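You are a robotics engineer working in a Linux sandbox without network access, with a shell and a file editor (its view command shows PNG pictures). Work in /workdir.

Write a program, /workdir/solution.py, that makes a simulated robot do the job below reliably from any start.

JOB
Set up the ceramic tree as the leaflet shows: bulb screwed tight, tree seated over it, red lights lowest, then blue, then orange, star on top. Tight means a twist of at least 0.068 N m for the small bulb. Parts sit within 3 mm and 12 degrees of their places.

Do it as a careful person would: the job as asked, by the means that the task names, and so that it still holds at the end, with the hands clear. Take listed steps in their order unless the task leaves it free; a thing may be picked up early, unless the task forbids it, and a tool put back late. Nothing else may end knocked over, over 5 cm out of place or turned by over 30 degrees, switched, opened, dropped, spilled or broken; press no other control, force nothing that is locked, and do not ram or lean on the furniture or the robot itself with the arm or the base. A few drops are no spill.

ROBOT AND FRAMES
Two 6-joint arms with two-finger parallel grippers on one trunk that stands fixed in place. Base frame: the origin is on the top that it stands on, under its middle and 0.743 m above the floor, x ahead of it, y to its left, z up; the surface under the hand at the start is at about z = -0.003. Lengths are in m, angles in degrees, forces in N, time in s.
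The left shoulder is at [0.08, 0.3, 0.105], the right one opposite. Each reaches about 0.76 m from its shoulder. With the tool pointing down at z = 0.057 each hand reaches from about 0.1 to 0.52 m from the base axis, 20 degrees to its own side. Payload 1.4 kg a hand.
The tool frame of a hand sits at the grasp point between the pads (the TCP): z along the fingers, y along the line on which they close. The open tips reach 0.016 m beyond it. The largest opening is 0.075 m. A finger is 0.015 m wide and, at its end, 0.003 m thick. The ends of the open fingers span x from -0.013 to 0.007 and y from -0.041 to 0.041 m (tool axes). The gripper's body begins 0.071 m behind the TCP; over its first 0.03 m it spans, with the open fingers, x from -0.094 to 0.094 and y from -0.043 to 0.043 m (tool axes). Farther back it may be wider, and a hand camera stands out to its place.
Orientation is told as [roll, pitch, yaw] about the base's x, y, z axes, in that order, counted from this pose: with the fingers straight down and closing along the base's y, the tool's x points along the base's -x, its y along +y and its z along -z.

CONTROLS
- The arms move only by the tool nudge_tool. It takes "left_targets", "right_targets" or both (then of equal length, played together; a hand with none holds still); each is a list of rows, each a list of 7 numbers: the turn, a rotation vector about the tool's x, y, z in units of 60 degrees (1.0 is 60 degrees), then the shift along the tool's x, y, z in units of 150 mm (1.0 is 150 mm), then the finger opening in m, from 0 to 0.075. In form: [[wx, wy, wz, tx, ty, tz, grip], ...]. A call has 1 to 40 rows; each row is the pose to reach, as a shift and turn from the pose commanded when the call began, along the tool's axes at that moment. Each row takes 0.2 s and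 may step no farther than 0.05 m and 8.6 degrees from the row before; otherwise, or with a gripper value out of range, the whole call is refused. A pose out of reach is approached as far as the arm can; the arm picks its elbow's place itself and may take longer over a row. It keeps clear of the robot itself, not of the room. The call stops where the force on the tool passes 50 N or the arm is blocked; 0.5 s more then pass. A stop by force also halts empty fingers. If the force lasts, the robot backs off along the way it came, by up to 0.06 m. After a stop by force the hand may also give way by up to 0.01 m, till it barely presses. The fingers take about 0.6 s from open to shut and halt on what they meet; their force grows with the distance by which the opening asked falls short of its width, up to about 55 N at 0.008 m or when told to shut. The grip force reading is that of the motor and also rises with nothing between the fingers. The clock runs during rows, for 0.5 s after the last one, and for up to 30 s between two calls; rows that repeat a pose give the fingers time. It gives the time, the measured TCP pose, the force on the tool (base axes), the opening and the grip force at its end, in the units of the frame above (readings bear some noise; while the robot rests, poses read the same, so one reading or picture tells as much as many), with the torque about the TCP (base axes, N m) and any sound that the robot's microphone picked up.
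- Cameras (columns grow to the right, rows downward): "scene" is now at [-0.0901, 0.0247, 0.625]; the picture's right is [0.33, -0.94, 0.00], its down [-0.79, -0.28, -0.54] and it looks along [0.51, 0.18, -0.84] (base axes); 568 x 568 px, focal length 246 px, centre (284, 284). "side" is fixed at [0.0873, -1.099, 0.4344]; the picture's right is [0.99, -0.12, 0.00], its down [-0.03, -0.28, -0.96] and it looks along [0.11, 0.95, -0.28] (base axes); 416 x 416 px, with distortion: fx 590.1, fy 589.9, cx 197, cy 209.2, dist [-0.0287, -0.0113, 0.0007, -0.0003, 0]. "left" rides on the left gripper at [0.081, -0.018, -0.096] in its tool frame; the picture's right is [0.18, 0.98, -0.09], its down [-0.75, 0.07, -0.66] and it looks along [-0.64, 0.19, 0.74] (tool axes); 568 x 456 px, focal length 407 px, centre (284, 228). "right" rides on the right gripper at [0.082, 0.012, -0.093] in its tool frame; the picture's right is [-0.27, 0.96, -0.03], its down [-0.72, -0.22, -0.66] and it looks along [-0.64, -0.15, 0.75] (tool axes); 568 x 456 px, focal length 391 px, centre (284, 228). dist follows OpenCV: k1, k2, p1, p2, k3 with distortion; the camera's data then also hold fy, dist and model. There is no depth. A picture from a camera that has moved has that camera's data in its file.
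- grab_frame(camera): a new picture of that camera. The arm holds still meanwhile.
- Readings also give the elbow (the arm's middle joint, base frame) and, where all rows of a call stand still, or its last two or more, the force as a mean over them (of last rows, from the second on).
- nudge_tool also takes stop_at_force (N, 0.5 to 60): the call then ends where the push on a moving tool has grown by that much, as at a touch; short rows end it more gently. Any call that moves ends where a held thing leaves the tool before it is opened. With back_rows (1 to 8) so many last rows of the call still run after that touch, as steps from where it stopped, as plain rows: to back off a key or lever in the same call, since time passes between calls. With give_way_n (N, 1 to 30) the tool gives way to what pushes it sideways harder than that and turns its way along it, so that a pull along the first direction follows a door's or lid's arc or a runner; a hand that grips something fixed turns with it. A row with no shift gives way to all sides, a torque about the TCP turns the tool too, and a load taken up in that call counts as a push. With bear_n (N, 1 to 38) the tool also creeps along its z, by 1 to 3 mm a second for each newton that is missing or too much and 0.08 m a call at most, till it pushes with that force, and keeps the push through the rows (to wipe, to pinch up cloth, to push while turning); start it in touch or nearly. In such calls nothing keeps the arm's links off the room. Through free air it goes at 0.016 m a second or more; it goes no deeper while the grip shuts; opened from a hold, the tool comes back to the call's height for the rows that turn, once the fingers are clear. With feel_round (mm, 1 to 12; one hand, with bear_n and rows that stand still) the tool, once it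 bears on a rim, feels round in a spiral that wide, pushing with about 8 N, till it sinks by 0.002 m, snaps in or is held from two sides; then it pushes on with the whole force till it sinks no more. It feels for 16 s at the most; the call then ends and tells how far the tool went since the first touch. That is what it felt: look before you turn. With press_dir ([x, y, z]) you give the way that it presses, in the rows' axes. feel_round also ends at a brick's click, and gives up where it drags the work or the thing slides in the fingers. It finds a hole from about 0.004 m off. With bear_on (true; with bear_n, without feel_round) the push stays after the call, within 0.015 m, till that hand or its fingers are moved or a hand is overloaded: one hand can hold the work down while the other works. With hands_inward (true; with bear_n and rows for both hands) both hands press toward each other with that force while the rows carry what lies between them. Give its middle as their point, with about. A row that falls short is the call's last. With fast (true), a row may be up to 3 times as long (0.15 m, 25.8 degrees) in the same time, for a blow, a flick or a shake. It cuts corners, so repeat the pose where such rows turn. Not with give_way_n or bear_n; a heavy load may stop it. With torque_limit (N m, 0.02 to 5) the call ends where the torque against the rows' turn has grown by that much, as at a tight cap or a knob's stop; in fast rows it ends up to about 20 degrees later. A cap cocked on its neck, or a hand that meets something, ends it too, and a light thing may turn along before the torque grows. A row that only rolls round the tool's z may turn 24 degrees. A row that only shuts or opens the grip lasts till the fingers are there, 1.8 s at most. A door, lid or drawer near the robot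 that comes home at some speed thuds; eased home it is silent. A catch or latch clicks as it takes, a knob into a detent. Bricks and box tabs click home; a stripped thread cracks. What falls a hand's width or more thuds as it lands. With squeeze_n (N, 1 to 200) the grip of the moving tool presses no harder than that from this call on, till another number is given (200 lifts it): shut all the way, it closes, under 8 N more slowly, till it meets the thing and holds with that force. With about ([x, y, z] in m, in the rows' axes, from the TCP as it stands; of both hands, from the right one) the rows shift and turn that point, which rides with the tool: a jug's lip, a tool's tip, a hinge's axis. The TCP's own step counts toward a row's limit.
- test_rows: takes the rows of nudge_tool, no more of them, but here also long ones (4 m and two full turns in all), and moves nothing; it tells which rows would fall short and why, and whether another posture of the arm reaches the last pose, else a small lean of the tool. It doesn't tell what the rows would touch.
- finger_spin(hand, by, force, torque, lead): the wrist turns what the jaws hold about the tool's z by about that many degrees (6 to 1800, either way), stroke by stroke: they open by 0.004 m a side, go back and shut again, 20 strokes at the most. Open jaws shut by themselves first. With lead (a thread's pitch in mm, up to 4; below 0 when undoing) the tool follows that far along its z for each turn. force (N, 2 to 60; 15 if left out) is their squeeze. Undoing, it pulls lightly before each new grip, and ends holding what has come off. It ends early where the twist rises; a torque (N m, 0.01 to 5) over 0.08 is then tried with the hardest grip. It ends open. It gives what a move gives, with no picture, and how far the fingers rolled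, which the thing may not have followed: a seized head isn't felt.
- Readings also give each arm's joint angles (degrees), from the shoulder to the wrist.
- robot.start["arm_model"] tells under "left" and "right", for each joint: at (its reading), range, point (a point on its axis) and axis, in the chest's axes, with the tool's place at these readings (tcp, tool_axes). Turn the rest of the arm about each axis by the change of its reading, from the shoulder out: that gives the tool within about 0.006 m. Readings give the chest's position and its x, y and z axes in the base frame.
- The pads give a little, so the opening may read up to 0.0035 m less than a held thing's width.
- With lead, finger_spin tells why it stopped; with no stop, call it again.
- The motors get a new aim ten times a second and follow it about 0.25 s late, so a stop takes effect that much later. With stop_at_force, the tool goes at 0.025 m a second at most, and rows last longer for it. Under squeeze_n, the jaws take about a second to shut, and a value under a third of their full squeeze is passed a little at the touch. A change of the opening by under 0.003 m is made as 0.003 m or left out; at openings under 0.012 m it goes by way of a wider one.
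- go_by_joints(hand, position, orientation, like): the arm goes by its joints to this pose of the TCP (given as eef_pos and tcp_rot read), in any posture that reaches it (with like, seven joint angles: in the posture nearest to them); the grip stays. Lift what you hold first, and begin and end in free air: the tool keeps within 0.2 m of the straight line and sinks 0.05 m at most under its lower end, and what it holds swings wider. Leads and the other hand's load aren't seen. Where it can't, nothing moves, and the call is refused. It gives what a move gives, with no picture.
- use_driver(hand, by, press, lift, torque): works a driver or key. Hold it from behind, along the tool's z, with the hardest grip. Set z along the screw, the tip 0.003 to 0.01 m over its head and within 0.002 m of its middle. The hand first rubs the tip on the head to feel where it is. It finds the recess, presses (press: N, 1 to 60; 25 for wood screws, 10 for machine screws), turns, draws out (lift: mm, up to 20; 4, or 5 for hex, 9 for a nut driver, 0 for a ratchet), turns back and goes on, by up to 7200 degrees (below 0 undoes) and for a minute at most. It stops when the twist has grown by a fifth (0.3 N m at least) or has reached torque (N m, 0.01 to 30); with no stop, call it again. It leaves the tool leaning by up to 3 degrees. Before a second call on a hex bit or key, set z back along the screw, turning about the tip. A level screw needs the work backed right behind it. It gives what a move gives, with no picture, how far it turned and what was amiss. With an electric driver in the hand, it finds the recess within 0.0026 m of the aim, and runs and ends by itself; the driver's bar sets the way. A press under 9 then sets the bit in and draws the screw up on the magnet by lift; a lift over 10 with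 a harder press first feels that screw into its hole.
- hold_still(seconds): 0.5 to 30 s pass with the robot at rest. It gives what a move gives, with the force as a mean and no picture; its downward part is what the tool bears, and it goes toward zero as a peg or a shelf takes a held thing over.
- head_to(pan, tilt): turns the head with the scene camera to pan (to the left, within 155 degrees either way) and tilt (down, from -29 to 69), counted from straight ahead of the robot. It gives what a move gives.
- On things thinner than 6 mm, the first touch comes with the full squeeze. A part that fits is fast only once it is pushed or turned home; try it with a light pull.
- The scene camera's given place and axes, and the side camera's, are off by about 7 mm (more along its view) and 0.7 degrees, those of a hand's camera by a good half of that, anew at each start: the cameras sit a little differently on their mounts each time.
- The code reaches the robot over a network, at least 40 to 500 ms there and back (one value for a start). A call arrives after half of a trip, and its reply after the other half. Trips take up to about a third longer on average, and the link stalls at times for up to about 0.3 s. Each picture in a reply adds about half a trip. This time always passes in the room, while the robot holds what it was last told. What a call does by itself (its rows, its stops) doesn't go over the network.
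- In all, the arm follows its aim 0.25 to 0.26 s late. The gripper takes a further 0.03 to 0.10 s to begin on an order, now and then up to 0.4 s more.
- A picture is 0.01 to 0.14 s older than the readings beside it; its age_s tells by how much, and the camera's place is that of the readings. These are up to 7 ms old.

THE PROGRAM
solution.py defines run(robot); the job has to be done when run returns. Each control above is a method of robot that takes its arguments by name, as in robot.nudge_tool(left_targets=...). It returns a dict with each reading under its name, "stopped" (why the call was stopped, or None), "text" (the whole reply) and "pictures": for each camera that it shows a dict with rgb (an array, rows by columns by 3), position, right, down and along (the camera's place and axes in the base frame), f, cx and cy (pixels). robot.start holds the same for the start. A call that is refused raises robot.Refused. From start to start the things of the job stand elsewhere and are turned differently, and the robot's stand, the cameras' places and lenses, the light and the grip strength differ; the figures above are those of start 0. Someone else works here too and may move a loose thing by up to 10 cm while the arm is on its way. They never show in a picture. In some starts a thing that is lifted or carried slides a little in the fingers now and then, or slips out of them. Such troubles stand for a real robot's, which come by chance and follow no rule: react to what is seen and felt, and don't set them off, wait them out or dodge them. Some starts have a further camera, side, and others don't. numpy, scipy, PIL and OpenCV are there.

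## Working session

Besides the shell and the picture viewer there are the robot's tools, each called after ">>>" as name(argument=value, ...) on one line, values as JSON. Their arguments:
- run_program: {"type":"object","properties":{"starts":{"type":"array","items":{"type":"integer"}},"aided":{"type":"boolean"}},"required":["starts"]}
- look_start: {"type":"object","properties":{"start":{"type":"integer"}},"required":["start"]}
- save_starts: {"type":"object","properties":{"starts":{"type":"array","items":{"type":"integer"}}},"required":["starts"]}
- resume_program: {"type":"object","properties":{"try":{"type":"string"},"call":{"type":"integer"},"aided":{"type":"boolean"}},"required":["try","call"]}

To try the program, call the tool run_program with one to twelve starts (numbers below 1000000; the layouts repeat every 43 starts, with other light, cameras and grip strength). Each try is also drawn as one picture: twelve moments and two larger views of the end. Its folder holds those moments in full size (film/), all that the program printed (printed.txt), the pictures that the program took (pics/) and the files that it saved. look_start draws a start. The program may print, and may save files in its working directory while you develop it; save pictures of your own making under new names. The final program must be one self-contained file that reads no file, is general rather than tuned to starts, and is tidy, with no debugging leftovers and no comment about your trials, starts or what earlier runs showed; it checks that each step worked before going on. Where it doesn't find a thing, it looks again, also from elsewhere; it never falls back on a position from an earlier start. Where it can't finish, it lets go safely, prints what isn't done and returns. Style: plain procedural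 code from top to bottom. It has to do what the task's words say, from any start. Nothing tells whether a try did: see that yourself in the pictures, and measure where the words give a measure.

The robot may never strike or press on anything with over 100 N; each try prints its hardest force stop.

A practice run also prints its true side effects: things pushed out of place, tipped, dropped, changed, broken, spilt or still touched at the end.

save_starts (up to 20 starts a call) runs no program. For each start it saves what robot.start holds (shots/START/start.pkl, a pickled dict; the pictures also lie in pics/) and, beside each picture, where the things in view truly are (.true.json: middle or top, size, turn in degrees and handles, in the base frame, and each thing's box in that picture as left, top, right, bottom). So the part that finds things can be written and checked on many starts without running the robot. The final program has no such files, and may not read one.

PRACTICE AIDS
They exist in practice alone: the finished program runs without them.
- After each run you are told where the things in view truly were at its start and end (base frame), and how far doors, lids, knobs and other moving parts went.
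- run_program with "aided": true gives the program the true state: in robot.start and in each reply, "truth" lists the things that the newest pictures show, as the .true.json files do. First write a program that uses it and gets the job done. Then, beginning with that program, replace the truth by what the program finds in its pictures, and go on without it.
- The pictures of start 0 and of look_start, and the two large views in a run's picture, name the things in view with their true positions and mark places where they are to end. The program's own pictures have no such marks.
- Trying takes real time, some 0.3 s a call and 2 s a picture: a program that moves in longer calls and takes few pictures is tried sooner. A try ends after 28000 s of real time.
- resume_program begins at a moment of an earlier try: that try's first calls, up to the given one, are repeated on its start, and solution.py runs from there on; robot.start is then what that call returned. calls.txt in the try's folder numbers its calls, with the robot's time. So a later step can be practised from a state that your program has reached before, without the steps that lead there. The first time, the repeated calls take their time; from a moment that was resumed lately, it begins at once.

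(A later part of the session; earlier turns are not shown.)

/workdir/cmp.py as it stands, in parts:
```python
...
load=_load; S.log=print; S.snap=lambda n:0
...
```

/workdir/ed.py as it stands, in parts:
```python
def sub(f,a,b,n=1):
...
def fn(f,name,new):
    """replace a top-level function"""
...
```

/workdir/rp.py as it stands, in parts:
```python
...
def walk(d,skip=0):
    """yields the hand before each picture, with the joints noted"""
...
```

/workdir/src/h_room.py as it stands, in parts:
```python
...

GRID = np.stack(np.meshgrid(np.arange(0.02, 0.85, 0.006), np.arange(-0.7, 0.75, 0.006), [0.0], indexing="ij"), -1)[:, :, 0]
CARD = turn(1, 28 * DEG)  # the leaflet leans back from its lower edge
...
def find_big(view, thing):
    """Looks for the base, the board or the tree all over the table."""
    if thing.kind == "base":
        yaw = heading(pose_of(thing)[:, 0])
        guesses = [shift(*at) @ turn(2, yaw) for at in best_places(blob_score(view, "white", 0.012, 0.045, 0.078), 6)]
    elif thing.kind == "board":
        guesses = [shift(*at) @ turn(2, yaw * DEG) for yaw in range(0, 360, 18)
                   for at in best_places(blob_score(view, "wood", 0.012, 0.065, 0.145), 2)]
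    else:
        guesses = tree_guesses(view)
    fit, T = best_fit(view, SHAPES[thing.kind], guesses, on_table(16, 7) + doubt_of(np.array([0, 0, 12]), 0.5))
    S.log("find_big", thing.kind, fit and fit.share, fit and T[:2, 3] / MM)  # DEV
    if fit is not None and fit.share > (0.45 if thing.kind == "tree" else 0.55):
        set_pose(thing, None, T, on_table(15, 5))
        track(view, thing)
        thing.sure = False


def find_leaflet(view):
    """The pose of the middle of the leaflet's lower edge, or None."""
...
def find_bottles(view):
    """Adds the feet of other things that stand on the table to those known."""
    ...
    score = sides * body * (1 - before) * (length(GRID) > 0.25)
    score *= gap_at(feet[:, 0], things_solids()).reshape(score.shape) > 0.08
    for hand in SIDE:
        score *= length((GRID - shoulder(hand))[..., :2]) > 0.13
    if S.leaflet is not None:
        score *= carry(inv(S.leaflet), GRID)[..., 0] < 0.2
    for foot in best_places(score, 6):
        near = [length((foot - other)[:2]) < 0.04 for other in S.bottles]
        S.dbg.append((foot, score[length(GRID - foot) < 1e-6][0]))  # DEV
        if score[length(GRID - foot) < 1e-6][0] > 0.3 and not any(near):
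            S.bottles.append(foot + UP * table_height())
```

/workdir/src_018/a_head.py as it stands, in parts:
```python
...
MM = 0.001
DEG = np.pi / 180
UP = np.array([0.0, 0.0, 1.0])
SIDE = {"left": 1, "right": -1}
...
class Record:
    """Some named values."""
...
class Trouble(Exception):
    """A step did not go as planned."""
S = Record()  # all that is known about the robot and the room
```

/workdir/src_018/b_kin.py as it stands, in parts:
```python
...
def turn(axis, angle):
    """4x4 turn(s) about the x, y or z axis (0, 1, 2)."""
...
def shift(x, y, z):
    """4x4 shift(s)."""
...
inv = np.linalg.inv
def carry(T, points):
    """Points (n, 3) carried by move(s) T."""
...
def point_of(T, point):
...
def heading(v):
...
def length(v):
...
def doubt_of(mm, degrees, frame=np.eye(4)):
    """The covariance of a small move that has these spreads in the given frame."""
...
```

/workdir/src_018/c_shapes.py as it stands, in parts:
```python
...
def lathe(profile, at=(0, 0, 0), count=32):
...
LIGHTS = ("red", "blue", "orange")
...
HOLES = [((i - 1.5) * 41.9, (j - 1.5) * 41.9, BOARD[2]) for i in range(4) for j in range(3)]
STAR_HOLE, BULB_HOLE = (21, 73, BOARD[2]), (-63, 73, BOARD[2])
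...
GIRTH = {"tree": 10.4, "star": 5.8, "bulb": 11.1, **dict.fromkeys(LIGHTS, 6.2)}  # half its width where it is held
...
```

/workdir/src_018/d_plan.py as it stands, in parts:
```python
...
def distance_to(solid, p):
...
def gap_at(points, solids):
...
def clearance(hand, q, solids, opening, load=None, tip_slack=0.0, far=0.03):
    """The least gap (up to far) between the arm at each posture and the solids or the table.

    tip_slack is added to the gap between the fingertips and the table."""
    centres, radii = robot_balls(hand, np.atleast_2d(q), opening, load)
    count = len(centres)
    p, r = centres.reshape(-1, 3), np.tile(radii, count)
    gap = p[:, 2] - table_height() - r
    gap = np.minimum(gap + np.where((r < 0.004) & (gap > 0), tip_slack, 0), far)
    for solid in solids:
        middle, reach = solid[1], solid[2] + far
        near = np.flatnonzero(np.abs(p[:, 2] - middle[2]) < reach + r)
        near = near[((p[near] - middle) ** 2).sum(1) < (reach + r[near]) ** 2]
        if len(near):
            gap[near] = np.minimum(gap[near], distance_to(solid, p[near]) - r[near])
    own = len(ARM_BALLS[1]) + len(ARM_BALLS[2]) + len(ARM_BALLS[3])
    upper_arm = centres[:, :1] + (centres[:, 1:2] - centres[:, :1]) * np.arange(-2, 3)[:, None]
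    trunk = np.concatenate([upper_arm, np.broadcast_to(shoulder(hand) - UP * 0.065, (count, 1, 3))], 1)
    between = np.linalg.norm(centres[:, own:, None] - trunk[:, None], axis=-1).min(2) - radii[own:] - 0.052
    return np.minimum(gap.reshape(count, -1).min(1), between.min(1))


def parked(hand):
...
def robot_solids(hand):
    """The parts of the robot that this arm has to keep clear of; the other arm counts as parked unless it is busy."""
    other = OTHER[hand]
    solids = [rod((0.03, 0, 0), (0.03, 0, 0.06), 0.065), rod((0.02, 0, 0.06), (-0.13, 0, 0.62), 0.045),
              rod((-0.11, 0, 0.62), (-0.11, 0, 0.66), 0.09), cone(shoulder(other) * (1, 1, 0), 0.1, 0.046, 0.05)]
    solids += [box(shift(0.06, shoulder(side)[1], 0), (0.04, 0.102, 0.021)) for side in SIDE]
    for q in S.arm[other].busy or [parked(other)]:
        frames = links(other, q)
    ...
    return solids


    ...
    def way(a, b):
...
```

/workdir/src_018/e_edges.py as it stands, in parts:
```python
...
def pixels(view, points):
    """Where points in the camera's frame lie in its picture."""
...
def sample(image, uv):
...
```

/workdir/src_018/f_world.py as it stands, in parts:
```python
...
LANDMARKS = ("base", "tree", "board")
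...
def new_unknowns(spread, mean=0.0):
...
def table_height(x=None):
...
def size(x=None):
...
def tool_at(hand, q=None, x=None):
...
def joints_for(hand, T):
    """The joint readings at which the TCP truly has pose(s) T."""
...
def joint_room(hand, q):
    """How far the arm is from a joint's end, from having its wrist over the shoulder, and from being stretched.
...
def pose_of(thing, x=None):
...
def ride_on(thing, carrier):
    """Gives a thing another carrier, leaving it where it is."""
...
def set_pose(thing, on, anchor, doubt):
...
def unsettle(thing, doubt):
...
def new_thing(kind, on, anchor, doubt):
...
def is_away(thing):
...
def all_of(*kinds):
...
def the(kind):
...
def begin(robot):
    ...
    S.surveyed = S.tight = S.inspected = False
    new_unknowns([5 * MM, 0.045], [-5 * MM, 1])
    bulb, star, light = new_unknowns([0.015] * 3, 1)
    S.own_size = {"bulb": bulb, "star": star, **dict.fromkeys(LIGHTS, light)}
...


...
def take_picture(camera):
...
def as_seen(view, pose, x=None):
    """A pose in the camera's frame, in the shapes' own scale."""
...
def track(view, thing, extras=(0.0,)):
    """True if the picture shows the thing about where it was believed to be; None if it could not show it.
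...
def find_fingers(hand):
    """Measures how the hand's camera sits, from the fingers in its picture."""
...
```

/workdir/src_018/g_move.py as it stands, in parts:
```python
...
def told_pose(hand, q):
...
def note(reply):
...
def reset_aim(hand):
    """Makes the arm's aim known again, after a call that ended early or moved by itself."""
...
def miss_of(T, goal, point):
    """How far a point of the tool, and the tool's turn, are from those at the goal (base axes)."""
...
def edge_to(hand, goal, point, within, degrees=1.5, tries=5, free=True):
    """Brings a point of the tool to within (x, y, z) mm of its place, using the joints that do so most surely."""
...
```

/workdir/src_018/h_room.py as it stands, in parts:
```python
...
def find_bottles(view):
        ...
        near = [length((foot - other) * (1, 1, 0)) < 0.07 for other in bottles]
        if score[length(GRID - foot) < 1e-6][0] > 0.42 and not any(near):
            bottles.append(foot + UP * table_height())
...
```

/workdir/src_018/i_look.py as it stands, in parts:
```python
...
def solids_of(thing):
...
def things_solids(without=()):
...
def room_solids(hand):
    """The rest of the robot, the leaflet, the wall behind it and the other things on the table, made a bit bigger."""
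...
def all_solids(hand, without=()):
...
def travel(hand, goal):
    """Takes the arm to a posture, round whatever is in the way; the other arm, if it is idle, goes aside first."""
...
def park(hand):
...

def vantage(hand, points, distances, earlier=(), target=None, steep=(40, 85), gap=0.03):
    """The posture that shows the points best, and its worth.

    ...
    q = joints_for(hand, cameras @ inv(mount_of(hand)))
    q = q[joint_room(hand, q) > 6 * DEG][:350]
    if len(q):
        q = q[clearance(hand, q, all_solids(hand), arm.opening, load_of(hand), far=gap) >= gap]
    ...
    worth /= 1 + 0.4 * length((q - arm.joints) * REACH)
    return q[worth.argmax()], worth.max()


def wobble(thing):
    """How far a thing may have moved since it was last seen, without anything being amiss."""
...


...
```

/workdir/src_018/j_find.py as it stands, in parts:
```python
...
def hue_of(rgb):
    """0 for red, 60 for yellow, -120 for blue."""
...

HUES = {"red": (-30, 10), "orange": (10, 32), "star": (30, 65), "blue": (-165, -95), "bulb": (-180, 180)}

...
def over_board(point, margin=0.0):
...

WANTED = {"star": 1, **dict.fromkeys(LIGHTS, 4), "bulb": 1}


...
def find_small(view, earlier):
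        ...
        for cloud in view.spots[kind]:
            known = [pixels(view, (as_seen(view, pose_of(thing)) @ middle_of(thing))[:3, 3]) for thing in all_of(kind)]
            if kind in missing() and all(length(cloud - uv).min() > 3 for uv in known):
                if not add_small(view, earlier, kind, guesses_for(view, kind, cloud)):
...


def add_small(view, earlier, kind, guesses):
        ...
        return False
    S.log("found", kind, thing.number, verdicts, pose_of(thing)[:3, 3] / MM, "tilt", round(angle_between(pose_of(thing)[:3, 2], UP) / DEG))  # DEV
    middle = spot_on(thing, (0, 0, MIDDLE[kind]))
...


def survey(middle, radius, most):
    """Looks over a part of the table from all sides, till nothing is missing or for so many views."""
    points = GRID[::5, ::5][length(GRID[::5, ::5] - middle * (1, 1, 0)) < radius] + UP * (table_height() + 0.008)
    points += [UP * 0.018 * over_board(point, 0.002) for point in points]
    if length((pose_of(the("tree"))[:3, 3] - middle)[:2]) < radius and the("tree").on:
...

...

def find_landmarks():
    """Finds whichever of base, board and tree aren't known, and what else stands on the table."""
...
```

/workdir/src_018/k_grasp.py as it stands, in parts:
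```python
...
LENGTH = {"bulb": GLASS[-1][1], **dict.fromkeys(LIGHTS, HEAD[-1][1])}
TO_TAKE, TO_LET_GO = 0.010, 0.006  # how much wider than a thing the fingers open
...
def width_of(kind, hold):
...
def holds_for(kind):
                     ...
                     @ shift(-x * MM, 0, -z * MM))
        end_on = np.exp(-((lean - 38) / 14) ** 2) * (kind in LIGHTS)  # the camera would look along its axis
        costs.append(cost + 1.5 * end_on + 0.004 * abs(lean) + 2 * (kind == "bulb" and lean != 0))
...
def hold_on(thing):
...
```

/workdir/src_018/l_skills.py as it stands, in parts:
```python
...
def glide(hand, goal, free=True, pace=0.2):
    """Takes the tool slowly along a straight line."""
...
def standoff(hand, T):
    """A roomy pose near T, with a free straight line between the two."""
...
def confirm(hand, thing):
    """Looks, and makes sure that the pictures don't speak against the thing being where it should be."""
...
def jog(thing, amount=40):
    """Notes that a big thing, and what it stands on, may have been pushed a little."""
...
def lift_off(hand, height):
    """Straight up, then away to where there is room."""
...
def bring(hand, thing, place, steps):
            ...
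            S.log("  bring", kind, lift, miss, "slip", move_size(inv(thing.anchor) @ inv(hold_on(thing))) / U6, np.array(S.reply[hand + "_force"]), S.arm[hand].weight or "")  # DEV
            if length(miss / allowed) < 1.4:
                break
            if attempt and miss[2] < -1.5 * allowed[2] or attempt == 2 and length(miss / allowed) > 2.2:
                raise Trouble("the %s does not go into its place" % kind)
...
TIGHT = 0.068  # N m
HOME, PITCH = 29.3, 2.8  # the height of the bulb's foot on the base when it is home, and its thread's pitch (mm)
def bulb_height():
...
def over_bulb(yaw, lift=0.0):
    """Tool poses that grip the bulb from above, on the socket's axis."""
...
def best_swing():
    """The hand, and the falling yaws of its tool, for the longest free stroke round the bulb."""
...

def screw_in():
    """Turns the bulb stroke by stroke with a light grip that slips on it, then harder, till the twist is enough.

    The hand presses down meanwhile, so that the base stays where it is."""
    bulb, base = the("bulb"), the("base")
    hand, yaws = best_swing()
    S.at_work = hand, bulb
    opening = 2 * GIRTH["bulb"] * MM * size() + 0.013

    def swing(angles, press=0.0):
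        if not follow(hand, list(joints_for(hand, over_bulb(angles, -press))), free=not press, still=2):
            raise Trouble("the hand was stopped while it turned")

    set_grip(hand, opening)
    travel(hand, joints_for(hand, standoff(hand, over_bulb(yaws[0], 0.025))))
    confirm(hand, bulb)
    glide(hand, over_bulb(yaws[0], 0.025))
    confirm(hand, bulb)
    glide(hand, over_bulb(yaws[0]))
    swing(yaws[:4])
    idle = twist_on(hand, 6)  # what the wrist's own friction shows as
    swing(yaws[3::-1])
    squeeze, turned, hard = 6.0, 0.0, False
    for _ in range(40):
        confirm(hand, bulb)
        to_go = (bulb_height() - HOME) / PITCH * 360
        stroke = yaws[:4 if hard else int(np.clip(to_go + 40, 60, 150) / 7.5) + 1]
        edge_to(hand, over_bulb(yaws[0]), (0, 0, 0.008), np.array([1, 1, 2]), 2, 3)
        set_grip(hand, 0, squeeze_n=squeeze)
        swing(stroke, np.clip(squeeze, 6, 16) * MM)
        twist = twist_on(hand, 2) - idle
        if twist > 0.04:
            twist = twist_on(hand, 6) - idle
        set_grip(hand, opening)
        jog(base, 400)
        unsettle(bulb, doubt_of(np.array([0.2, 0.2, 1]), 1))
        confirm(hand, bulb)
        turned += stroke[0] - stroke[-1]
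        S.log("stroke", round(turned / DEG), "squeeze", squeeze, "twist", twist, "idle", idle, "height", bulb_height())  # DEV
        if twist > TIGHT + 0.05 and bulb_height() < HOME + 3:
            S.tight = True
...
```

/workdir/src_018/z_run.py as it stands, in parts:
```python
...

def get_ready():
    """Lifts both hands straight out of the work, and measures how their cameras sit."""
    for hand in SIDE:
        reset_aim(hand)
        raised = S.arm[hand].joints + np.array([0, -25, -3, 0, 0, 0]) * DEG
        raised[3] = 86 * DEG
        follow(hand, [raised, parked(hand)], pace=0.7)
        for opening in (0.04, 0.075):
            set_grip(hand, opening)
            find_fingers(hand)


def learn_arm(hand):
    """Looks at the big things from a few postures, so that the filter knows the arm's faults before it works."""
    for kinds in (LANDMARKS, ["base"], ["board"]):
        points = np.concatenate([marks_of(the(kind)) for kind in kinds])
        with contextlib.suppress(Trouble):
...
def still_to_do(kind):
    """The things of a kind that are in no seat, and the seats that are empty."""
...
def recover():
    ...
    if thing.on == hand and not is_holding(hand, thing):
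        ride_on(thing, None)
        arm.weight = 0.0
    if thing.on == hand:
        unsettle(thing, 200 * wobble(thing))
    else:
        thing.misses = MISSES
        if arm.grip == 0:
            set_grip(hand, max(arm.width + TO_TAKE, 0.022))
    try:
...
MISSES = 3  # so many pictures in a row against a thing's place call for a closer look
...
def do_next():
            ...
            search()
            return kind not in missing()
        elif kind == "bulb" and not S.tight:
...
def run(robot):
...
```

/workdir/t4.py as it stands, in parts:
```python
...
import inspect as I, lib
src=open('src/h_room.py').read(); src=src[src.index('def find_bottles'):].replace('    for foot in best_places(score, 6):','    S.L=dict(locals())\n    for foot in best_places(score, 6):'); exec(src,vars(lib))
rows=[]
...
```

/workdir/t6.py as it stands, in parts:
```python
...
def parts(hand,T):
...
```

```bash
cd /workdir && cat >> t6.py <<'E'
print('---')
o=[]
for p,row,T,hand in W:
    if p['plate'][0]<16 and p['sh'][0]>8 and p['upper'][0]>0:
        _,c,r=parts(hand,T); so=robot_solids(hand)[4+(hand=='right')]; i=(distance_to(so,c)-r).argmin(); o.append((round(p['plate'][0]),((np.abs(c[i]-so[1])-so[3][1]-r[i])/MM).round().astype(int).tolist(),round(r[i]/MM)))
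print(sorted(o)[::-1])
E
python t6.py | sed -n '/---/,$p'; cat why2.py; ls runs | tail -30
```

```text
---
[(14, [3, 7, 6], 7), (14, [-21, -13, 14], 13), (13, [-9, 3, 13], 2), (13, [-60, -22, 12], 30), (11, [4, -47, 9], 2), (11, [-17, -1, 5], 19), (10, [-1, -25, 10], 2), (10, [-3, 8, 2], 5), (10, [-4, 8, -3], 10), (9, [6, -47, 5], 2), (8, [3, -46, 7], 2), (8, [-15, 0, 8], 2), (7, [-19, 1, 6], 2), (7, [-37, -6, 3], 20), (7, [-43, 5, 0], 5), (5, [5, -1, -8], 2), (5, [-37, -30, 5], 30), (5, [-63, -13, 0], 30), (4, [-5, 1, 0], 7), (4, [-21, -4, 4], 2), (2, [0, 1, -2], 3), (2, [-4, 2, -2], 4), (2, [-9, 0, -1], 5), (2, [-33, 2, -8], 2), (1, [1, -20, -19], 2), (0, [-4, 0, -17], 2), (0, [-6, -38, 0], 2), (0, [-13, 0, -4], 3), (-1, [-4, -15, -1], 2), (-2, [-23, -2, -3], 2), (-3, [-17, -3, -3], 2), (-3, [-36, -4, -3], 2), (-5, [-10, -12, -5], 2), (-6, [-6, -48, -6], 2), (-6, [-11, -47, -15], 30)]
from cmp import *
import collections
load(sorted(glob.glob(f'runs/{sys.argv[1]}/snap*'))[-1]); kind=sys.argv[2]
t=still_to_do(kind)[0][0]
print('tilt',angle_between(pose_of(t)[:3,2],UP)/DEG,'foot',pose_of(t)[:3,3]/MM,'in board',point_of(inv(pose_of(the('board'))),pose_of(t)[:3,3])/MM/size())
holds,hc=holds_for(kind); tools=(pose_of(t)@spins_for(kind,False)@holds[:,None]); op=width_of(kind,holds[0])+TO_TAKE
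for h in SIDE:
    q=joints_for(h,shift(0,0,np.array([0,.5,1])*LIFT[kind])[:,None]@tools.reshape(-1,4,4)); ok=np.flatnonzero(joint_room(h,q).min(0)>2.5*DEG)
    rows=[]
    g0=clearance(h,q[0,ok],[],op,tip_slack=.007)/MM
    c,r=robot_balls(h,q[0,ok],op); tab=((c[...,2]-table_height()-r).min(1))/MM
    gt={x.kind+str(x.number):clearance(h,q[0,ok],solids_of(x),op,tip_slack=.007)/MM for x in S.things if x is not t}
    gr=clearance(h,q[1,ok],room_solids(h),op,tip_slack=.007)/MM
    G=np.min(list(gt.values())+[gr],0)
    for k in np.argsort(-G)[:12]:
        i,j=divmod(ok[k],24); print(h,'spot',i//27,'lean',(i%27)*10-130,'spin',j*15,'self/table %.1f table %.1f room %.1f'%(g0[k],tab[k],gr[k]),{n:round(float(g[k]),1) for n,g in gt.items() if g[k]<g0[k]-.01 and g[k]<5},(q[0,ok[k]]/DEG).round())
007_start26
007_start4
008_start13
008_start26
008_start4
009_start0
009_start13
009_start2
009_start4
010_start0
010_start12
010_start13
010_start26
011_start0
012_start0
013_start0
014_start13
014_start4
015_start13
015_start2
015_start26
015_start4
016_start13
016_start2
016_start26
016_start4
018_start0
018_start28
018_start46
019_start28
```

```bash
cd /workdir && cat > t7.py <<'E'
from rp import *
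import collections,lib
for d in sys.argv[1:]:
    sn=sorted(glob.glob(f'runs/{d}/snap*'))
    for s in sn:
        load(s)
        if len(S.things)>12: break
    n=int(s[-8:-4]); H=collections.defaultdict(lambda:collections.defaultdict(list))
    for a in S.arm.values(): a.weight=0
    for k,cam in walk(d):
        if S.robot.i>n or k>45: break
        if cam=='scene' or k<6: continue
        v=take_picture(cam); x,P=S.x.copy(),S.P.copy()
        for t in all_of('board','red','orange'):
            if t.on not in SIDE and track(v,t,[doubt_of(.5,.5)]) and t.kind!='board':
                f=t.fit; e=f.edges; pts=e.points[f.hit&(e.owner==1)]
                if len(pts)<8: continue
                mid=np.array([0,0,.023]); c=np.median(sample(v.rgb,pixels(v,carry(f.pose,mid+(pts-mid)*.55))),axis=0); H[t.number,t.kind,pose_of(t)[2,2]>.5][cam].append(hue_of(c))
        S.x,S.P=x,P
    print(d)
    for k in sorted(H,key=lambda k:np.median(sum(H[k].values(),[]))): print('  ',k[0],k[1],'up' if k[2] else 'lying',*['%s %.1f(%.0f..%.0f)n%d'%(c[0],np.median(h),min(h),max(h),len(h)) for c,h in sorted(H[k].items())])
E
time python t7.py 018_start46 018_start28 018_start0 2>&1 | tail -40
```

```text
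018_start46
   27 red lying l 7.7(7..9)n9 r 7.2(6..10)n9
   15 orange lying l 8.0(7..10)n7 r 7.5(7..13)n12
   4 red up l 8.9(8..10)n5 r 9.2(7..10)n7
   26 red up l 8.4(8..10)n7 r 9.9(8..11)n7
   12 orange up l 25.8(24..27)n10 r 26.1(25..29)n9
   13 orange up l 26.5(24..28)n9 r 27.5(23..30)n11
   14 orange up l 26.1(25..29)n9 r 28.2(25..30)n10
018_start28
   22 red lying l 2.9(3..4)n3 r 2.1(2..4)n11
   9 red lying l 4.1(3..5)n5 r 2.2(2..4)n10
   6 red up l 4.3(4..5)n5 r 4.2(3..7)n12
   5 red up l 4.4(4..5)n3 r 4.6(2..7)n14
   14 orange up l 24.3(22..26)n4 r 24.3(20..26)n11
   25 orange lying l 25.7(25..26)n2 r 24.7(22..26)n8
   38 orange lying l 25.9(22..26)n4 r 24.7(24..26)n8
   37 orange lying l 25.4(25..25)n2 r 25.3(21..26)n6
018_start0
   22 red up l 10.1(10..11)n4 r 7.5(7..8)n6
   23 red up l 8.5(8..10)n7 r 7.6(6..9)n7
   34 red lying l 8.3(7..10)n6 r 5.5(6..6)n2
   6 red up l 9.9(9..11)n6 r 7.8(7..9)n7
   11 orange up l 25.9(24..27)n3 r 22.8(22..25)n9
   13 orange up l 26.2(23..29)n4 r 23.4(22..26)n9
   12 orange up l 25.1(23..27)n8 r 23.7(21..25)n8
   25 orange up l 25.9(24..27)n6 r 22.4(21..24)n6
real	0m23.715s
user	0m41.169s
sys	0m0.636s
```

```bash
cd /workdir && grep -h stroke runs/018_start0/log.txt runs/018_start46/log.txt runs/016*/log.txt | cut -c1-110; grep -B6 -A3 "tree does not go" runs/018_start0/log.txt | cut -c1-170; grep -B2 "no watch" runs/018_start0/log.txt runs/018_start46/log.txt | cut -c1-140
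```

```text
201 379s p68 stroke 150 squeeze 6 twist 0.0217 idle 0.0333 height 34.4
213 400s p70 stroke 300 squeeze 6 twist 0.0117 idle 0.0333 height 33.3
224 421s p72 stroke 450 squeeze 6 twist -0.0333 idle 0.0333 height 32.3
234 441s p74 stroke 600 squeeze 6 twist -0.00833 idle 0.0333 height 31.2
245 462s p76 stroke 750 squeeze 6 twist 0.0117 idle 0.0333 height 30.1
263 489s p78 stroke 847 squeeze 6 twist 0.055 idle 0.0333 height 29.5
278 509s p80 stroke 870 squeeze 11.2 twist 0.0183 idle 0.0333 height 29.5
287 522s p82 stroke 945 squeeze 9 twist 0.0267 idle 0.0333 height 29.5
301 542s p84 stroke 1005 squeeze 9 twist 0.0683 idle 0.0333 height 29.6
316 562s p86 stroke 1027 squeeze 12.6 twist 0.0517 idle 0.0333 height 29.6
331 580s p88 stroke 1050 squeeze 17.6 twist 0.0767 idle 0.0333 height 29.8
346 598s p90 stroke 1072 squeeze 24.7 twist 0.108 idle 0.0333 height 29.9
361 616s p92 stroke 1095 squeeze 30 twist 0.0967 idle 0.0333 height 29.9
377 635s p94 stroke 1117 squeeze 30 twist 0.0783 idle 0.0333 height 30
392 652s p96 stroke 1140 squeeze 30 twist 0.137 idle 0.0333 height 30
231 500s p73 stroke 150 squeeze 6 twist 0 idle 0.035 height 36
243 522s p75 stroke 300 squeeze 6 twist -0.02 idle 0.035 height 35.1
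254 542s p77 stroke 450 squeeze 6 twist -0.015 idle 0.035 height 34
264 562s p79 stroke 600 squeeze 6 twist 0.02 idle 0.035 height 33
277 584s p81 stroke 750 squeeze 6 twist -0.02 idle 0.035 height 31.8
288 604s p83 stroke 900 squeeze 6 twist 0.02 idle 0.035 height 30.9
305 631s p85 stroke 1050 squeeze 9 twist 0.005 idle 0.035 height 29.8
321 654s p87 stroke 1118 squeeze 9 twist 0.0667 idle 0.035 height 29.5
337 674s p89 stroke 1140 squeeze 12.6 twist 0.115 idle 0.035 height 29.8
352 691s p91 stroke 1162 squeeze 17.6 twist 0.13 idle 0.035 height 30
156 270s p48 stroke 75 squeeze 6 twist 0.00833 idle 0.0267 height 36.5
166 287s p50 stroke 150 squeeze 6 twist -0.00667 idle 0.0267 height 36.1
176 304s p52 stroke 225 squeeze 6 twist 0.00333 idle 0.0267 height 35.3
185 320s p54 stroke 300 squeeze 6 twist 0.00833 idle 0.0267 height 34.9
194 335s p56 stroke 375 squeeze 6 twist -0.0117 idle 0.0267 height 34.4
203 351s p58 stroke 450 squeeze 6 twist 0.00833 idle 0.0267 height 33.8
212 366s p60 stroke 525 squeeze 6 twist 0.00833 idle 0.0267 height 33.3
220 381s p62 stroke 600 squeeze 6 twist 0.00333 idle 0.0267 height 32.9
229 396s p64 stroke 675 squeeze 6 twist 0.00333 idle 0.0267 height 32.3
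238 411s p66 stroke 750 squeeze 6 twist 0.00833 idle 0.0267 height 31.8
249 430s p68 stroke 825 squeeze 6 twist 0.00833 idle 0.0267 height 31.1
258 445s p70 stroke 900 squeeze 6 twist 0.0433 idle 0.0267 height 30.6
271 463s p72 stroke 923 squeeze 11.2 twist 0.00167 idle 0.0267 height 30.2
280 477s p74 stroke 998 squeeze 9 twist 0.00833 idle 0.0267 height 29.8
289 492s p76 stroke 1073 squeeze 9 twist 0.178 idle 0.0267 height 29.5
302 510s p78 stroke 1095 squeeze 12.6 twist 0.152 idle 0.0267 height 26.9
122 264s p40 stroke 150 squeeze 6 twist 0.00167 idle 0.0433 height 34.9
133 286s p42 stroke 300 squeeze 6 twist -0.0183 idle 0.0433 height 34
144 309s p44 stroke 450 squeeze 6 twist -0.00833 idle 0.0433 height 32.9
154 330s p46 stroke 600 squeeze 6 twist 0.0117 idle 0.0433 height 31.9
165 352s p48 stroke 750 squeeze 6 twist -0.0183 idle 0.0433 height 30.8
175 373s p50 stroke 900 squeeze 6 twist 0.0617 idle 0.0433 height 29.9
188 395s p52 stroke 922 squeeze 11.2 twist 0.138 idle 0.0433 height 29.8
117 228s p37 stroke 150 squeeze 6 twist -0.0133 idle 0.0283 height 35.5
128 250s p39 stroke 300 squeeze 6 twist -0.0133 idle 0.0283 height 34.3
138 271s p41 stroke 450 squeeze 6 twist 0.0167 idle 0.0283 height 33.3
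148 291s p43 stroke 600 squeeze 6 twist -0.0133 idle 0.0283 height 32.3
158 312s p45 stroke 750 squeeze 6 twist 0.0117 idle 0.0283 height 31.2
168 333s p47 stroke 900 squeeze 6 twist 0.00667 idle 0.0283 height 30.1
177 351s p49 stroke 1005 squeeze 9 twist 0.0617 idle 0.0283 height 29.5
191 372s p51 stroke 1027 squeeze 12.6 twist 0.135 idle 0.0283 height 29.8
120 250s p38 stroke 150 squeeze 6 twist 0.01 idle 0.03 height 34.6
131 272s p40 stroke 300 squeeze 6 twist 0 idle 0.03 height 33.6
142 294s p42 stroke 450 squeeze 6 twist -0.01 idle 0.03 height 32.5
152 314s p44 stroke 600 squeeze 6 twist 0.01 idle 0.03 height 31.5
163 335s p46 stroke 750 squeeze 6 twist -0.01 idle 0.03 height 30.5
173 355s p48 stroke 892 squeeze 6 twist 0.035 idle 0.03 height 29.7
183 373s p50 stroke 952 squeeze 9 twist 0.075 idle 0.03 height 29.5
196 393s p52 stroke 975 squeeze 12.6 twist 0.0767 idle 0.03 height 29.6
210 412s p54 stroke 997 squeeze 17.6 twist 0.095 idle 0.03 height 29.8
223 430s p56 stroke 1020 squeeze 24.7 twist 0.128 idle 0.03 height 29.9
460 758s p121   bring tree 60 [-0.6,-0.2,-0.4] slip [0.2,0.5,-0.2,0.0,-0.3,0.4] [1.1,3.3,-0.9] 3.7
463 760s p123   bring tree 35 [-0.4,0.1,0.4] slip [0.2,0.4,-0.2,0.0,-0.3,0.4] [1.2,3.4,-1.3] 3.7
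468 766s p125   bring tree 13 [1.3,-0.6,0.4] slip [-1.1,0.0,-0.1,-0.2,0.3,0.6] [1.1,1.9,-1.1] 3.7
471 768s p127   bring tree 5 [1.8,1.5,0.5] slip [-2.7,-0.6,0.2,-0.4,1.1,0.8] [1.0,2.5,-2.1] 3.7
476 772s p129   bring tree 5 [1.9,1.8,0.4] slip [-3.2,-0.7,0.3,-0.5,1.4,0.8] [-1.2,1.3,-2.9] 3.7
481 776s p131   bring tree 5 [1.4,2.7,1.9] slip [-3.6,-0.8,0.4,-0.5,1.6,0.7] [0.1,0.6,-2.9] 3.7
481 776s p131 TROUBLE the tree does not go into its place
481 776s p131 SNAP next
484 784s p131 put aside tree [200.7,284.1,183.9] 1.36
492 807s p131 SNAP next
runs/018_start0/log.txt-527 882s p140 take tree 1 miss [0.5,0.6,-0.3,1.1,-0.1,0.2]
runs/018_start0/log.txt-528 883s p140   width 22.6 22.1 force 43.9
runs/018_start0/log.txt:533 894s p141 no watch no place to look from
--
runs/018_start0/log.txt-1070 1702s p359 take orange 12 miss [0.0,-0.3,0.7,0.9,0.9,-0.1]
runs/018_start0/log.txt-1071 1704s p359   width 12.6 13.1 force 16.2
runs/018_start0/log.txt:1074 1709s p360 no watch no place to look from
--
runs/018_start46/log.txt-462 842s p133 take red 26 miss [0.5,0.4,0.6,0.7,-0.8,-0.4]
runs/018_start46/log.txt-463 844s p133   width 11.8 12.2 force 21.3
runs/018_start46/log.txt:466 848s p134 no watch no place to look from
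```

```bash
cd /workdir && cat > e1.py <<'E'
from ed import *
# bottles
sub('h_room.py','GRID = np.stack(np.meshgrid(np.arange(0.02, 0.85, 0.006), np.arange(-0.7, 0.75, 0.006), [0.0], indexing="ij"), -1)[:, :, 0]',
 'GRID = np.stack(np.mgrid[-0.1:0.85:0.006, -0.7:0.8:0.006, :1], -1)[:, :, 0]  # places all over the table')
sub('h_room.py','        S.dbg.append((foot, score[length(GRID - foot) < 1e-6][0]))  # DEV\n','')
sub('h_room.py','[0] > 0.3 and not any(near):','[0] > 0.42 and not any(near):')
sub('h_room.py','''        thing.sure = False
''','''        thing.sure = False
        S.bottles = [foot for foot in S.bottles if gap_at(foot, solids_of(thing)) > 0.025]
''')
sub('j_find.py','''    points = GRID[::5, ::5][length(GRID[::5, ::5] - middle * (1, 1, 0)) < radius] + UP * (table_height() + 0.008)
''','''    points = GRID[::5, ::5] + UP * (table_height() + 0.008)
    points = points[(length((points - middle)[..., :2]) < radius) & (points[..., 0] > 0)]
''')
fn('j_find.py','find_landmarks','''
def scan_table(pan):
    """Looks with the head camera for whichever of leaflet, base, board and tree aren't known."""
    for hand in SIDE:
        park(hand)
    if pan is not None:
        note(S.robot.head_to(pan=pan, tilt=55))
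    view = take_picture("scene")
    if S.leaflet is None:
        S.leaflet = find_leaflet(view)
    for thing in filter(is_away, all_of(*LANDMARKS)):
        find_big(view, thing)
    return view


def find_landmarks():
    """Makes sure of the base, board and tree."""
    things = all_of(*LANDMARKS)
    for pan in (15, 35, 0, -30):
        if any(is_away(thing) for thing in things):
            scan_table(pan)
        for thing in things:
            if not (thing.sure or is_away(thing) or is_away(the("tree"))):
                settle(thing)
    for thing in filter(is_away, things):
        raise Trouble("the %s was not found" % thing.kind)
''')
fn('z_run.py','get_ready','''
def get_ready():
    """Lifts both hands straight out of the work, measures how their cameras sit, and looks over the table."""
    first_view = take_picture("scene")
    for hand in SIDE:
        reset_aim(hand)
        raised = S.arm[hand].joints + np.array([0, -25, -3, 0, 0, 0]) * DEG
        raised[3] = 86 * DEG
        follow(hand, [raised, parked(hand)], pace=0.7)
        for opening in (0.04, 0.075):
            set_grip(hand, opening)
            find_fingers(hand)
    find_bottles(scan_table(None))
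    find_bottles(first_view)
    find_bottles(scan_table(-25))
''')
sub('f_world.py','    new_unknowns([5 * MM, 0.045], [-5 * MM, 1])\n','    new_unknowns([5 * MM, 0.045], [-5 * MM, 1])  # the table\'s height and the set\'s size\n')
# keep-out
sub('d_plan.py','(0.04, 0.102, 0.021)','(0.045, 0.109, 0.033)')
sub('d_plan.py','''    between = np.linalg.norm(centres[:, own:, None] - trunk[:, None], axis=-1).min(2) - radii[own:] - 0.052
''','''    between = (length(centres[:, own:, None] - trunk[:, None]) - ([0.057] + [0.052] * 5)).min(2) - radii[own:]
''')
# colours
sub('j_find.py','HUES = {"red": (-30, 10), "orange": (10, 32), "star": (30, 65),','HUES = {"red": (-30, 15), "orange": (15, 36), "star": (30, 65),')
sub('j_find.py','''WANTED = {"star": 1, **dict.fromkeys(LIGHTS, 4), "bulb": 1}
''','''WARM = ("red", "orange")  # these are counted together
WANTED = {"star": 1, "red": 8, "blue": 4, "orange": 8, "bulb": 1}
''')
fn('j_find.py','missing','''
def alike(kind):
    return all_of(*WARM) if kind in WARM else all_of(kind)


def missing():
    return [kind for kind, count in WANTED.items() if len(alike(kind)) < count]


def sort_by_hue(light, views):
    """Notes a new light's hue. Once all eight warm ones are known, the four reddest are the red ones."""
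    inside = lathe([(2, z) for z in range(16, 32, 3)], count=4) * MM
    colours = [sample(view.rgb, pixels(view, carry(as_seen(view, pose_of(light)), inside))) for view in views]
    light.hue = np.median(hue_of(np.concatenate(colours).T))
    lights = sorted(all_of(*WARM), key=lambda each: each.hue)
    if len(lights) == 8:
        for rank, each in enumerate(lights):
            each.kind = WARM[rank // 4]
''')
sub('j_find.py','for thing in all_of(kind)]\n            if kind in missing()','for thing in alike(kind)]\n            if kind in missing()')
sub('j_find.py','''    S.log("found", kind, thing.number, verdicts,''','''    if kind in WARM:
        sort_by_hue(thing, itertools.compress([view] + others, verdicts))
    S.log("found", thing.kind, thing.number, float(vars(thing).get("hue", 0)), verdicts,''')
sub('z_run.py','            return kind not in missing()','            return bool(still_to_do(kind)[0])')
# bulb end-on
sub('k_grasp.py','* (kind in LIGHTS)  # the camera','* (kind in LENGTH)  # the camera')
# bring
sub('l_skills.py','''            if length(miss / allowed) < 1.4:
                break
''','''            guided = k >= len(steps) - 2 and length(miss) < 6  # by now the place itself holds it sideways
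            if length((miss / allowed)[2 * guided:]) < 1.4:
                break
''')
fn('l_skills.py','screw_in','''
def screw_in():
    """Turns the bulb stroke by stroke with a light grip that slips on it, then harder, till the twist is enough.

    The hand presses down meanwhile, so that the base stays where it is."""
    bulb, base = the("bulb"), the("base")
    hand, yaws = best_swing()
    S.at_work = hand, bulb
    opening = 2 * GIRTH["bulb"] * MM * size() + 0.013

    def swing(angles, press=0.0):
        S.arm[hand].weight = -press
        if not follow(hand, list(joints_for(hand, over_bulb(angles, -0.002 * bool(press)))), free=not press, still=2):
            raise Trouble("the hand was stopped while it turned")

    def release():
        unload(hand)
        set_grip(hand, opening)

    set_grip(hand, opening)
    travel(hand, joints_for(hand, standoff(hand, over_bulb(yaws[0], 0.025))))
    confirm(hand, bulb)
    glide(hand, over_bulb(yaws[0], 0.025))
    confirm(hand, bulb)
    glide(hand, over_bulb(yaws[0]))
    swing(yaws[:4])
    idle = twist_on(hand, 8)  # what the wrist's own friction shows as
    swing(yaws[3::-1])
    squeeze, turned, hard = 6.0, 0.0, False
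    for _ in range(40):
        confirm(hand, bulb)
        to_go = (bulb_height() - HOME) / PITCH * 360
        stroke = yaws[:5 if hard else int(np.clip(to_go + 40, 60, 150) / 7.5) + 1]
        edge_to(hand, over_bulb(yaws[0]), (0, 0, 0.008), np.array([1, 1, 2]), 2, 3)
        set_grip(hand, 0, squeeze_n=squeeze)
        swing(stroke, min(0.7 * squeeze, 15))
        twist = twist_on(hand, 2) - idle
        if twist > 0.04 or hard:
            twist = twist_on(hand, 8) - idle
        S.log("   ", np.array(S.reply[hand + "_force"]), miss_of(tool_at(hand), over_bulb(stroke[-1]), (0, 0, 0)) / U6)  # DEV
        release()
        jog(base, 400)
        unsettle(bulb, doubt_of(np.array([0.2, 0.2, 1]), 1))
        confirm(hand, bulb)
        turned += stroke[0] - stroke[-1]
        S.log("stroke", round(turned / DEG), "squeeze", squeeze, "twist", twist, "idle", idle, "height", bulb_height())  # DEV
        if twist > TIGHT + 0.05 and bulb_height() < HOME + 3:
            S.tight = True
            break
        if twist > TIGHT + 0.05:  # it binds before it is down: back out and start the thread anew
            set_grip(hand, 0, squeeze_n=squeeze + 8)
            swing(stroke[::-1], 5.0)
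            release()
        else:
            swing(stroke[::-1])
        hard = twist > 0.04
        squeeze = min(1.4 * max(squeeze, 8), 28) if hard else 6 + 4 * (to_go < 250) + 3 * (turned > 1200 * DEG)
    if not S.tight:
        raise Trouble("the bulb does not get tight")
    base.sure = False  # it may have turned with the bulb
    lift_off(hand, 0.03)
    S.at_work = None
''')
fn('l_skills.py','let_go','''
def unload(hand):
    """Stops bearing a weight, or pressing down."""
    arm = S.arm[hand]
    if arm.weight:
        arm.weight = 0.0
        send(hand, [arm.joints], pace=0.15)


def let_go(hand, thing, carrier):
    width = width_of(thing.kind, hold_on(thing))
    unload(hand)
    ride_on(thing, carrier)
    set_grip(hand, width + TO_LET_GO)
''')
sub('z_run.py','''        ride_on(thing, None)
        arm.weight = 0.0
''','''        ride_on(thing, None)
''')
sub('z_run.py','''        thing.misses = MISSES
        if arm.grip == 0:''','''        thing.misses = MISSES
        unload(hand)
        if arm.grip == 0:''')
E
python e1.py && cat > dry.py <<'E'
# dry run of the planning logic with a perfect kinematic robot: python dry.py starts...
import pickle,json,os,sys,glob,time,types,traceback
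from scipy.optimize import least_squares
for _f in sorted(glob.glob('/workdir/src/*.py')): exec(compile(open(_f).read(),_f,'exec'))
U6=np.array([MM]*3+[DEG]*3); np.set_printoptions(precision=2,suppress=True,linewidth=220)
V=os.environ.get('V'); LOG=[]
def _log(*a):
    s=' '.join(str(np.round(x,1).tolist()) if isinstance(x,np.ndarray) else '%.3g'%x if isinstance(x,float) else str(x) for x in a); LOG.append(s)
    if V and not s.startswith((' ','take','put ','stroke')): print(s)
def truth(n):
    tr={}
    for f in sorted(glob.glob(f'shots/{n}/pics/*.true.json'),key=lambda f:-len(json.load(open(f))['things'])):
        for t in json.load(open(f))['things']: tr.setdefault(tuple(t['centre']),t)
    return list(tr.values())
def world(n):
    st=pickle.load(open(f'shots/{n}/start.pkl','rb')); S.fits=[]; S.log=lambda *a:0; S.snap=lambda n:0
    _begin(types.SimpleNamespace(start=st,grab_frame=lambda camera:st,Refused=KeyError)); S.reply=st; v=take_picture('scene')
    S.leaflet,A,_=pickle.load(open(f'/tmp/lm{n}.pkl','rb')); tr=truth(n); g=lambda name:[t for t in tr if t['name']==name]
    if n==21: S.leaflet=shift(.42,.36,0)@turn(2,.2)
    S.x[1]=s=g('ceramic tree')[0]['size'][2]/.187; S.x[0]=z0=g('ceramic tree')[0]['centre'][2]-.0935*s
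    for k,name in (('base','tree base'),('tree','ceramic tree')):
        t=g(name)[0]; set_pose(the(k),None,shift(*t['centre'][:2],0)@turn(2,yaw(t)),0.0)
    P=np.array([t['centre'] for t in g('peg light') if t['centre'][2]-z0>.0212*s]); H=np.array(HOLES)*MM*s; star=np.array(g('star')[0]['centre'])
    def res(x):
        T=shift(x[0],x[1],0)@turn(2,x[2]); return np.r_[length((carry(T,H)[None]-P[:,None])[...,:2]).min(1),length((point_of(T,np.array(STAR_HOLE)*MM*s)-star)[:2])]/MM
    x=min((least_squares(res,[*A[2][:2,3],heading(A[2][:,0])+k*np.pi/2],loss='cauchy') for k in range(4)),key=lambda r:r.cost).x
    set_pose(the('board'),None,shift(x[0],x[1],0)@turn(2,x[2]),0.0)
    for i,t in enumerate(g('peg light')+g('star')+g('small bulb')):
        kind={'star':'star','small bulb':'bulb'}.get(t['name']) or LIGHTS[i//4]; c=np.array(t['centre'])-UP*z0
        T=shift(*c)@turn(2,yaw(t))@turn(0,np.pi/2*(c[2]<.0155))@shift(0,0,-{'star':30.8,'bulb':26.6}.get(kind,19.4)*MM*s)
        th=new_thing(kind,None,T,0.0)
        if over_board(c): ride_on(th,the('board'))
    find_bottles(v); S.log=_log
    for h in SIDE: S.arm[h].joints=parked(h); S.arm[h].width=.075
def yaw(t): return [v for k,v in t.items() if 'turn' in k or 'yaw' in k][0]*DEG
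N={}
def follow(hand,way,*a,**k): S.arm[hand].joints=way[-1]; S.arm[hand].aim=told_pose(hand,way[-1]); return True
send=follow
def set_grip(hand,opening,**k):
    a=S.arm[hand]; a.grip=opening; t=S.at_work and S.at_work[1]
    a.opening=a.width=opening or width_of(t.kind,inv(pose_of(t))@tool_at(hand))
def look(hand,target=None): N['pics']+=1; return Record(shown={t:True for t in S.things},camera=hand)
def twist_on(hand,c):
    b=the('bulb')
    if S.arm[hand].grip==0: b.anchor=shift(0,0,HOME*MM); return .2
    return 0.
def settle(t): t.sure=True
def search(): pass
def learn_arm(h): pass
def get_ready(): pass
_begin=begin
if __name__=='__main__':
  for n in map(int,sys.argv[1:]):
    t0=time.process_time(); del LOG[:]; N['pics']=0; begin=lambda r:world(n); OUT=[]; _p=print
    if not V: print=lambda *a:OUT.append(' '.join(map(str,a)))
    try: run(types.SimpleNamespace(Refused=KeyError))
    except Exception: OUT.append(traceback.format_exc())
    print=_p; mv=[l.split() for l in LOG if l.startswith('move')]
    print(n,'cpu %d'%(time.process_time()-t0),'things',len(S.things),'moves',' '.join(m[1][:2]+m[3][0].upper()+('-' if m[4]=='None' else '')+'%.0f'%float(m[-3]) for m in mv),'| nowatch',sum('no watch' in l for l in LOG),'|',' ; '.join(OUT),flush=True)
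E
export OMP_NUM_THREADS=1 OPENBLAS_NUM_THREADS=1; V=1 python dry.py 28
```

```text
move bulb 16 right ('bulb', 0) cost 4.05 lean -70
no watch no place to look from
move red 5 left None cost 0.671 lean 90
move orange 12 right None cost 0.84 lean -110
move tree 1 right ('tree', 0) cost 1.56 lean -110
no watch no place to look from
move red 3 left ('red', 3) cost 0.524 lean 10
move red 6 left ('red', 1) cost 0.525 lean 10
move red 5 left ('red', 0) cost 1.28 lean 60
move red 4 right None cost 4.99 lean -100
move red 4 right ('red', 2) cost 1.69 lean -60
move blue 10 left ('blue', 0) cost 0.752 lean 10
move blue 8 right ('blue', 1) cost 1.09 lean -50
no watch no place to look from
move blue 7 right ('blue', 2) cost 1.31 lean 60
move blue 9 right ('blue', 3) cost 2.87 lean 80
move orange 12 right ('orange', 2) cost 0.865 lean -80
move orange 11 right ('orange', 1) cost 0.872 lean -80
no watch no place to look from
move orange 14 left ('orange', 0) cost 0.992 lean -40
no watch no place to look from
move orange 13 left None cost 6.45 lean 90
move orange 13 left ('orange', 3) cost 2.29 lean 60
move star 15 left ('star', 0) cost 0.282 lean -40
no watch no place to look from
inspect 1 []
The tree is set up.
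28 cpu 70 things 17 moves buR4 reL-1 orR-1 trR2 reL1 reL1 reL1 reR-5 reR2 blL1 blR1 blR1 blR3 orR1 orR1 orL1 orL-6 orL2 stL0 | nowatch 6 | 
```

```bash
cd /workdir && cat > t8.py <<'E'
exec(open('dry.py').read().split("if __name__")[0])
src=open('src/i_look.py').read(); src=src[src.index('def vantage'):src.index('def wobble')]
src=src.replace("    q = q[joint_room(hand, q) > 6 * DEG][:350]\n","    n0=(joint_room(hand, q) > 6 * DEG).sum(); q = q[joint_room(hand, q) > 6 * DEG][:350]\n    if target is not None: print('   V',hand,points.mean(0),'reach',n0,len(q) and [int((clearance(hand,q,s,arm.opening,far=gap)>=gap).sum()) for s in ([],things_solids(),robot_solids(hand)[:6],robot_solids(hand)[6:],room_solids(hand)[-3:],all_solids(hand))])\n")
src=src.replace("    return q[worth.argmax()]","    print('      worth',worth.max(),(worth>0).sum())\n    return q[worth.argmax()]")
exec(src)
exec("if __name__"+open('dry.py').read().split("if __name__")[1])
E
export OMP_NUM_THREADS=1 OPENBLAS_NUM_THREADS=1; (V=1 python t8.py 28 > /tmp/a.txt &  V=1 python t8.py 0 > /tmp/b.txt; wait); head -50 /tmp/a.txt; head -40 /tmp/b.txt
```

```text
move bulb 16 right ('bulb', 0) cost 4.05 lean -70
   V left [0.24 0.21 0.06] reach 856 [101, 44, 101, 0, 101, 0]
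   V left [0.24 0.21 0.06] reach 651 [108, 63, 103, 1, 108, 0]
   V left [0.24 0.21 0.06] reach 429 [83, 53, 79, 0, 83, 0]
no watch no place to look from
move red 5 left None cost 0.671 lean 90
move orange 12 right None cost 0.84 lean -110
move tree 1 right ('tree', 0) cost 1.56 lean -110
   V left [0.24 0.21 0.03] reach 743 [96, 31, 93, 0, 96, 0]
   V left [0.24 0.21 0.03] reach 554 [80, 28, 76, 0, 80, 0]
   V left [0.24 0.21 0.03] reach 362 [79, 33, 73, 0, 79, 0]
no watch no place to look from
move red 3 left ('red', 3) cost 0.524 lean 10
move red 6 left ('red', 1) cost 0.525 lean 10
move red 5 left ('red', 0) cost 1.28 lean 60
move red 4 right None cost 4.99 lean -100
move red 4 right ('red', 2) cost 1.69 lean -60
   V left [0.28 0.15 0.06] reach 884 [244, 14, 239, 0, 243, 0]
   V left [0.28 0.15 0.06] reach 709 [205, 15, 201, 1, 205, 0]
   V left [0.28 0.15 0.06] reach 509 [224, 29, 212, 14, 223, 1]
      worth 0.23150101036113666 1
move blue 10 left ('blue', 0) cost 0.752 lean 10
move blue 8 right ('blue', 1) cost 1.09 lean -50
   V left [0.19 0.23 0.11] reach 181 [44, 0, 44, 0, 44, 0]
   V left [0.19 0.23 0.11] reach 116 [35, 1, 35, 0, 35, 0]
   V left [0.19 0.23 0.11] reach 75 [18, 0, 18, 0, 18, 0]
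no watch no place to look from
move blue 7 right ('blue', 2) cost 1.31 lean 60
move blue 9 right ('blue', 3) cost 2.87 lean 80
move orange 12 right ('orange', 2) cost 0.865 lean -80
   V left [0.26 0.17 0.15] reach 486 [299, 18, 296, 0, 299, 0]
   V left [0.26 0.17 0.15] reach 328 [290, 22, 287, 6, 290, 1]
      worth 0.22319660906169791 1
move orange 11 right ('orange', 1) cost 0.872 lean -80
   V left [0.2  0.19 0.15] reach 162 [92, 18, 92, 0, 92, 0]
   V left [0.2  0.19 0.15] reach 93 [56, 14, 56, 0, 56, 0]
   V left [0.2  0.19 0.15] reach 68 [47, 11, 47, 0, 47, 0]
no watch no place to look from
move orange 14 left ('orange', 0) cost 0.992 lean -40
   V right [0.22 0.25 0.15] reach 433 [350, 22, 307, 0, 350, 0]
   V right [0.22 0.25 0.15] reach 453 [350, 114, 286, 0, 350, 0]
   V right [0.22 0.25 0.15] reach 412 [350, 180, 282, 0, 350, 0]
no watch no place to look from
move orange 13 left None cost 6.45 lean 90
move orange 13 left ('orange', 3) cost 2.29 lean 60
move star 15 left ('star', 0) cost 0.282 lean -40
   V right [0.24 0.21 0.24] reach 362 [350, 228, 325, 0, 350, 0]
   V right [0.24 0.21 0.24] reach 358 [350, 290, 315, 0, 350, 0]
   V right [0.24 0.21 0.24] reach 347 [347, 304, 296, 0, 347, 0]
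no watch no place to look from
move bulb 16 left ('bulb', 0) cost 0.0403 lean 0
move blue 8 left None cost 0.523 lean 90
move tree 1 right ('tree', 0) cost 1.36 lean -90
   V left [0.24 0.14 0.03] reach 843 [130, 44, 107, 0, 130, 0]
   V left [0.24 0.14 0.03] reach 645 [138, 68, 108, 3, 138, 0]
   V left [0.24 0.14 0.03] reach 453 [137, 55, 108, 4, 137, 1]
      worth 0.5536195132490276 1
no watch no free way for the left arm
move red 4 left ('red', 0) cost 0.531 lean 10
move red 3 left ('red', 1) cost 0.594 lean 10
move red 5 right ('red', 3) cost 1.92 lean 10
move red 6 right None cost 4.5 lean 90
move red 6 right ('red', 2) cost 1.48 lean -60
   V left [0.21 0.07 0.06] reach 856 [241, 23, 177, 1, 241, 0]
   V left [0.21 0.07 0.06] reach 769 [234, 42, 154, 4, 234, 0]
   V left [0.21 0.07 0.06] reach 618 [220, 49, 149, 20, 220, 8]
      worth 0.2407946283679848 5
move blue 9 right ('blue', 3) cost 0.932 lean -70
   V left [0.27 0.09 0.1 ] reach 755 [325, 6, 288, 9, 323, 0]
   V left [0.27 0.09 0.1 ] reach 708 [298, 9, 258, 32, 296, 2]
      worth 0.24097850686273908 2
move blue 7 right None cost 4.05 lean -90
move blue 7 right ('blue', 2) cost 1.03 lean -70
   V left [0.18 0.11 0.1 ] reach 673 [166, 32, 140, 0, 166, 0]
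   V left [0.18 0.11 0.1 ] reach 468 [183, 54, 148, 3, 183, 0]
   V left [0.18 0.11 0.1 ] reach 289 [163, 52, 130, 2, 163, 2]
      worth 0.2269143440201452 2
move blue 8 left None cost 6.93 lean -180
move blue 8 left ('blue', 0) cost 1.27 lean -70
   V right [0.29 0.17 0.1 ] reach 602 [346, 6, 326, 10, 344, 0]
   V right [0.29 0.17 0.1 ] reach 582 [346, 36, 319, 84, 343, 27]
      worth 0.2036442901733438 27
move blue 10 right None cost 9.02 lean -130
move blue 10 right None cost 5.85 lean -70
move blue 10 left ('blue', 1) cost 2.32 lean 60
move orange 11 left ('orange', 1) cost 0.752 lean -30
   V right [0.2  0.15 0.15] reach 679 [350, 130, 250, 0, 350, 0]
   V right [0.2  0.15 0.15] reach 612 [350, 189, 248, 0, 350, 0]
   V right [0.2  0.15 0.15] reach 573 [350, 237, 214, 12, 350, 0]
no watch no place to look from
```

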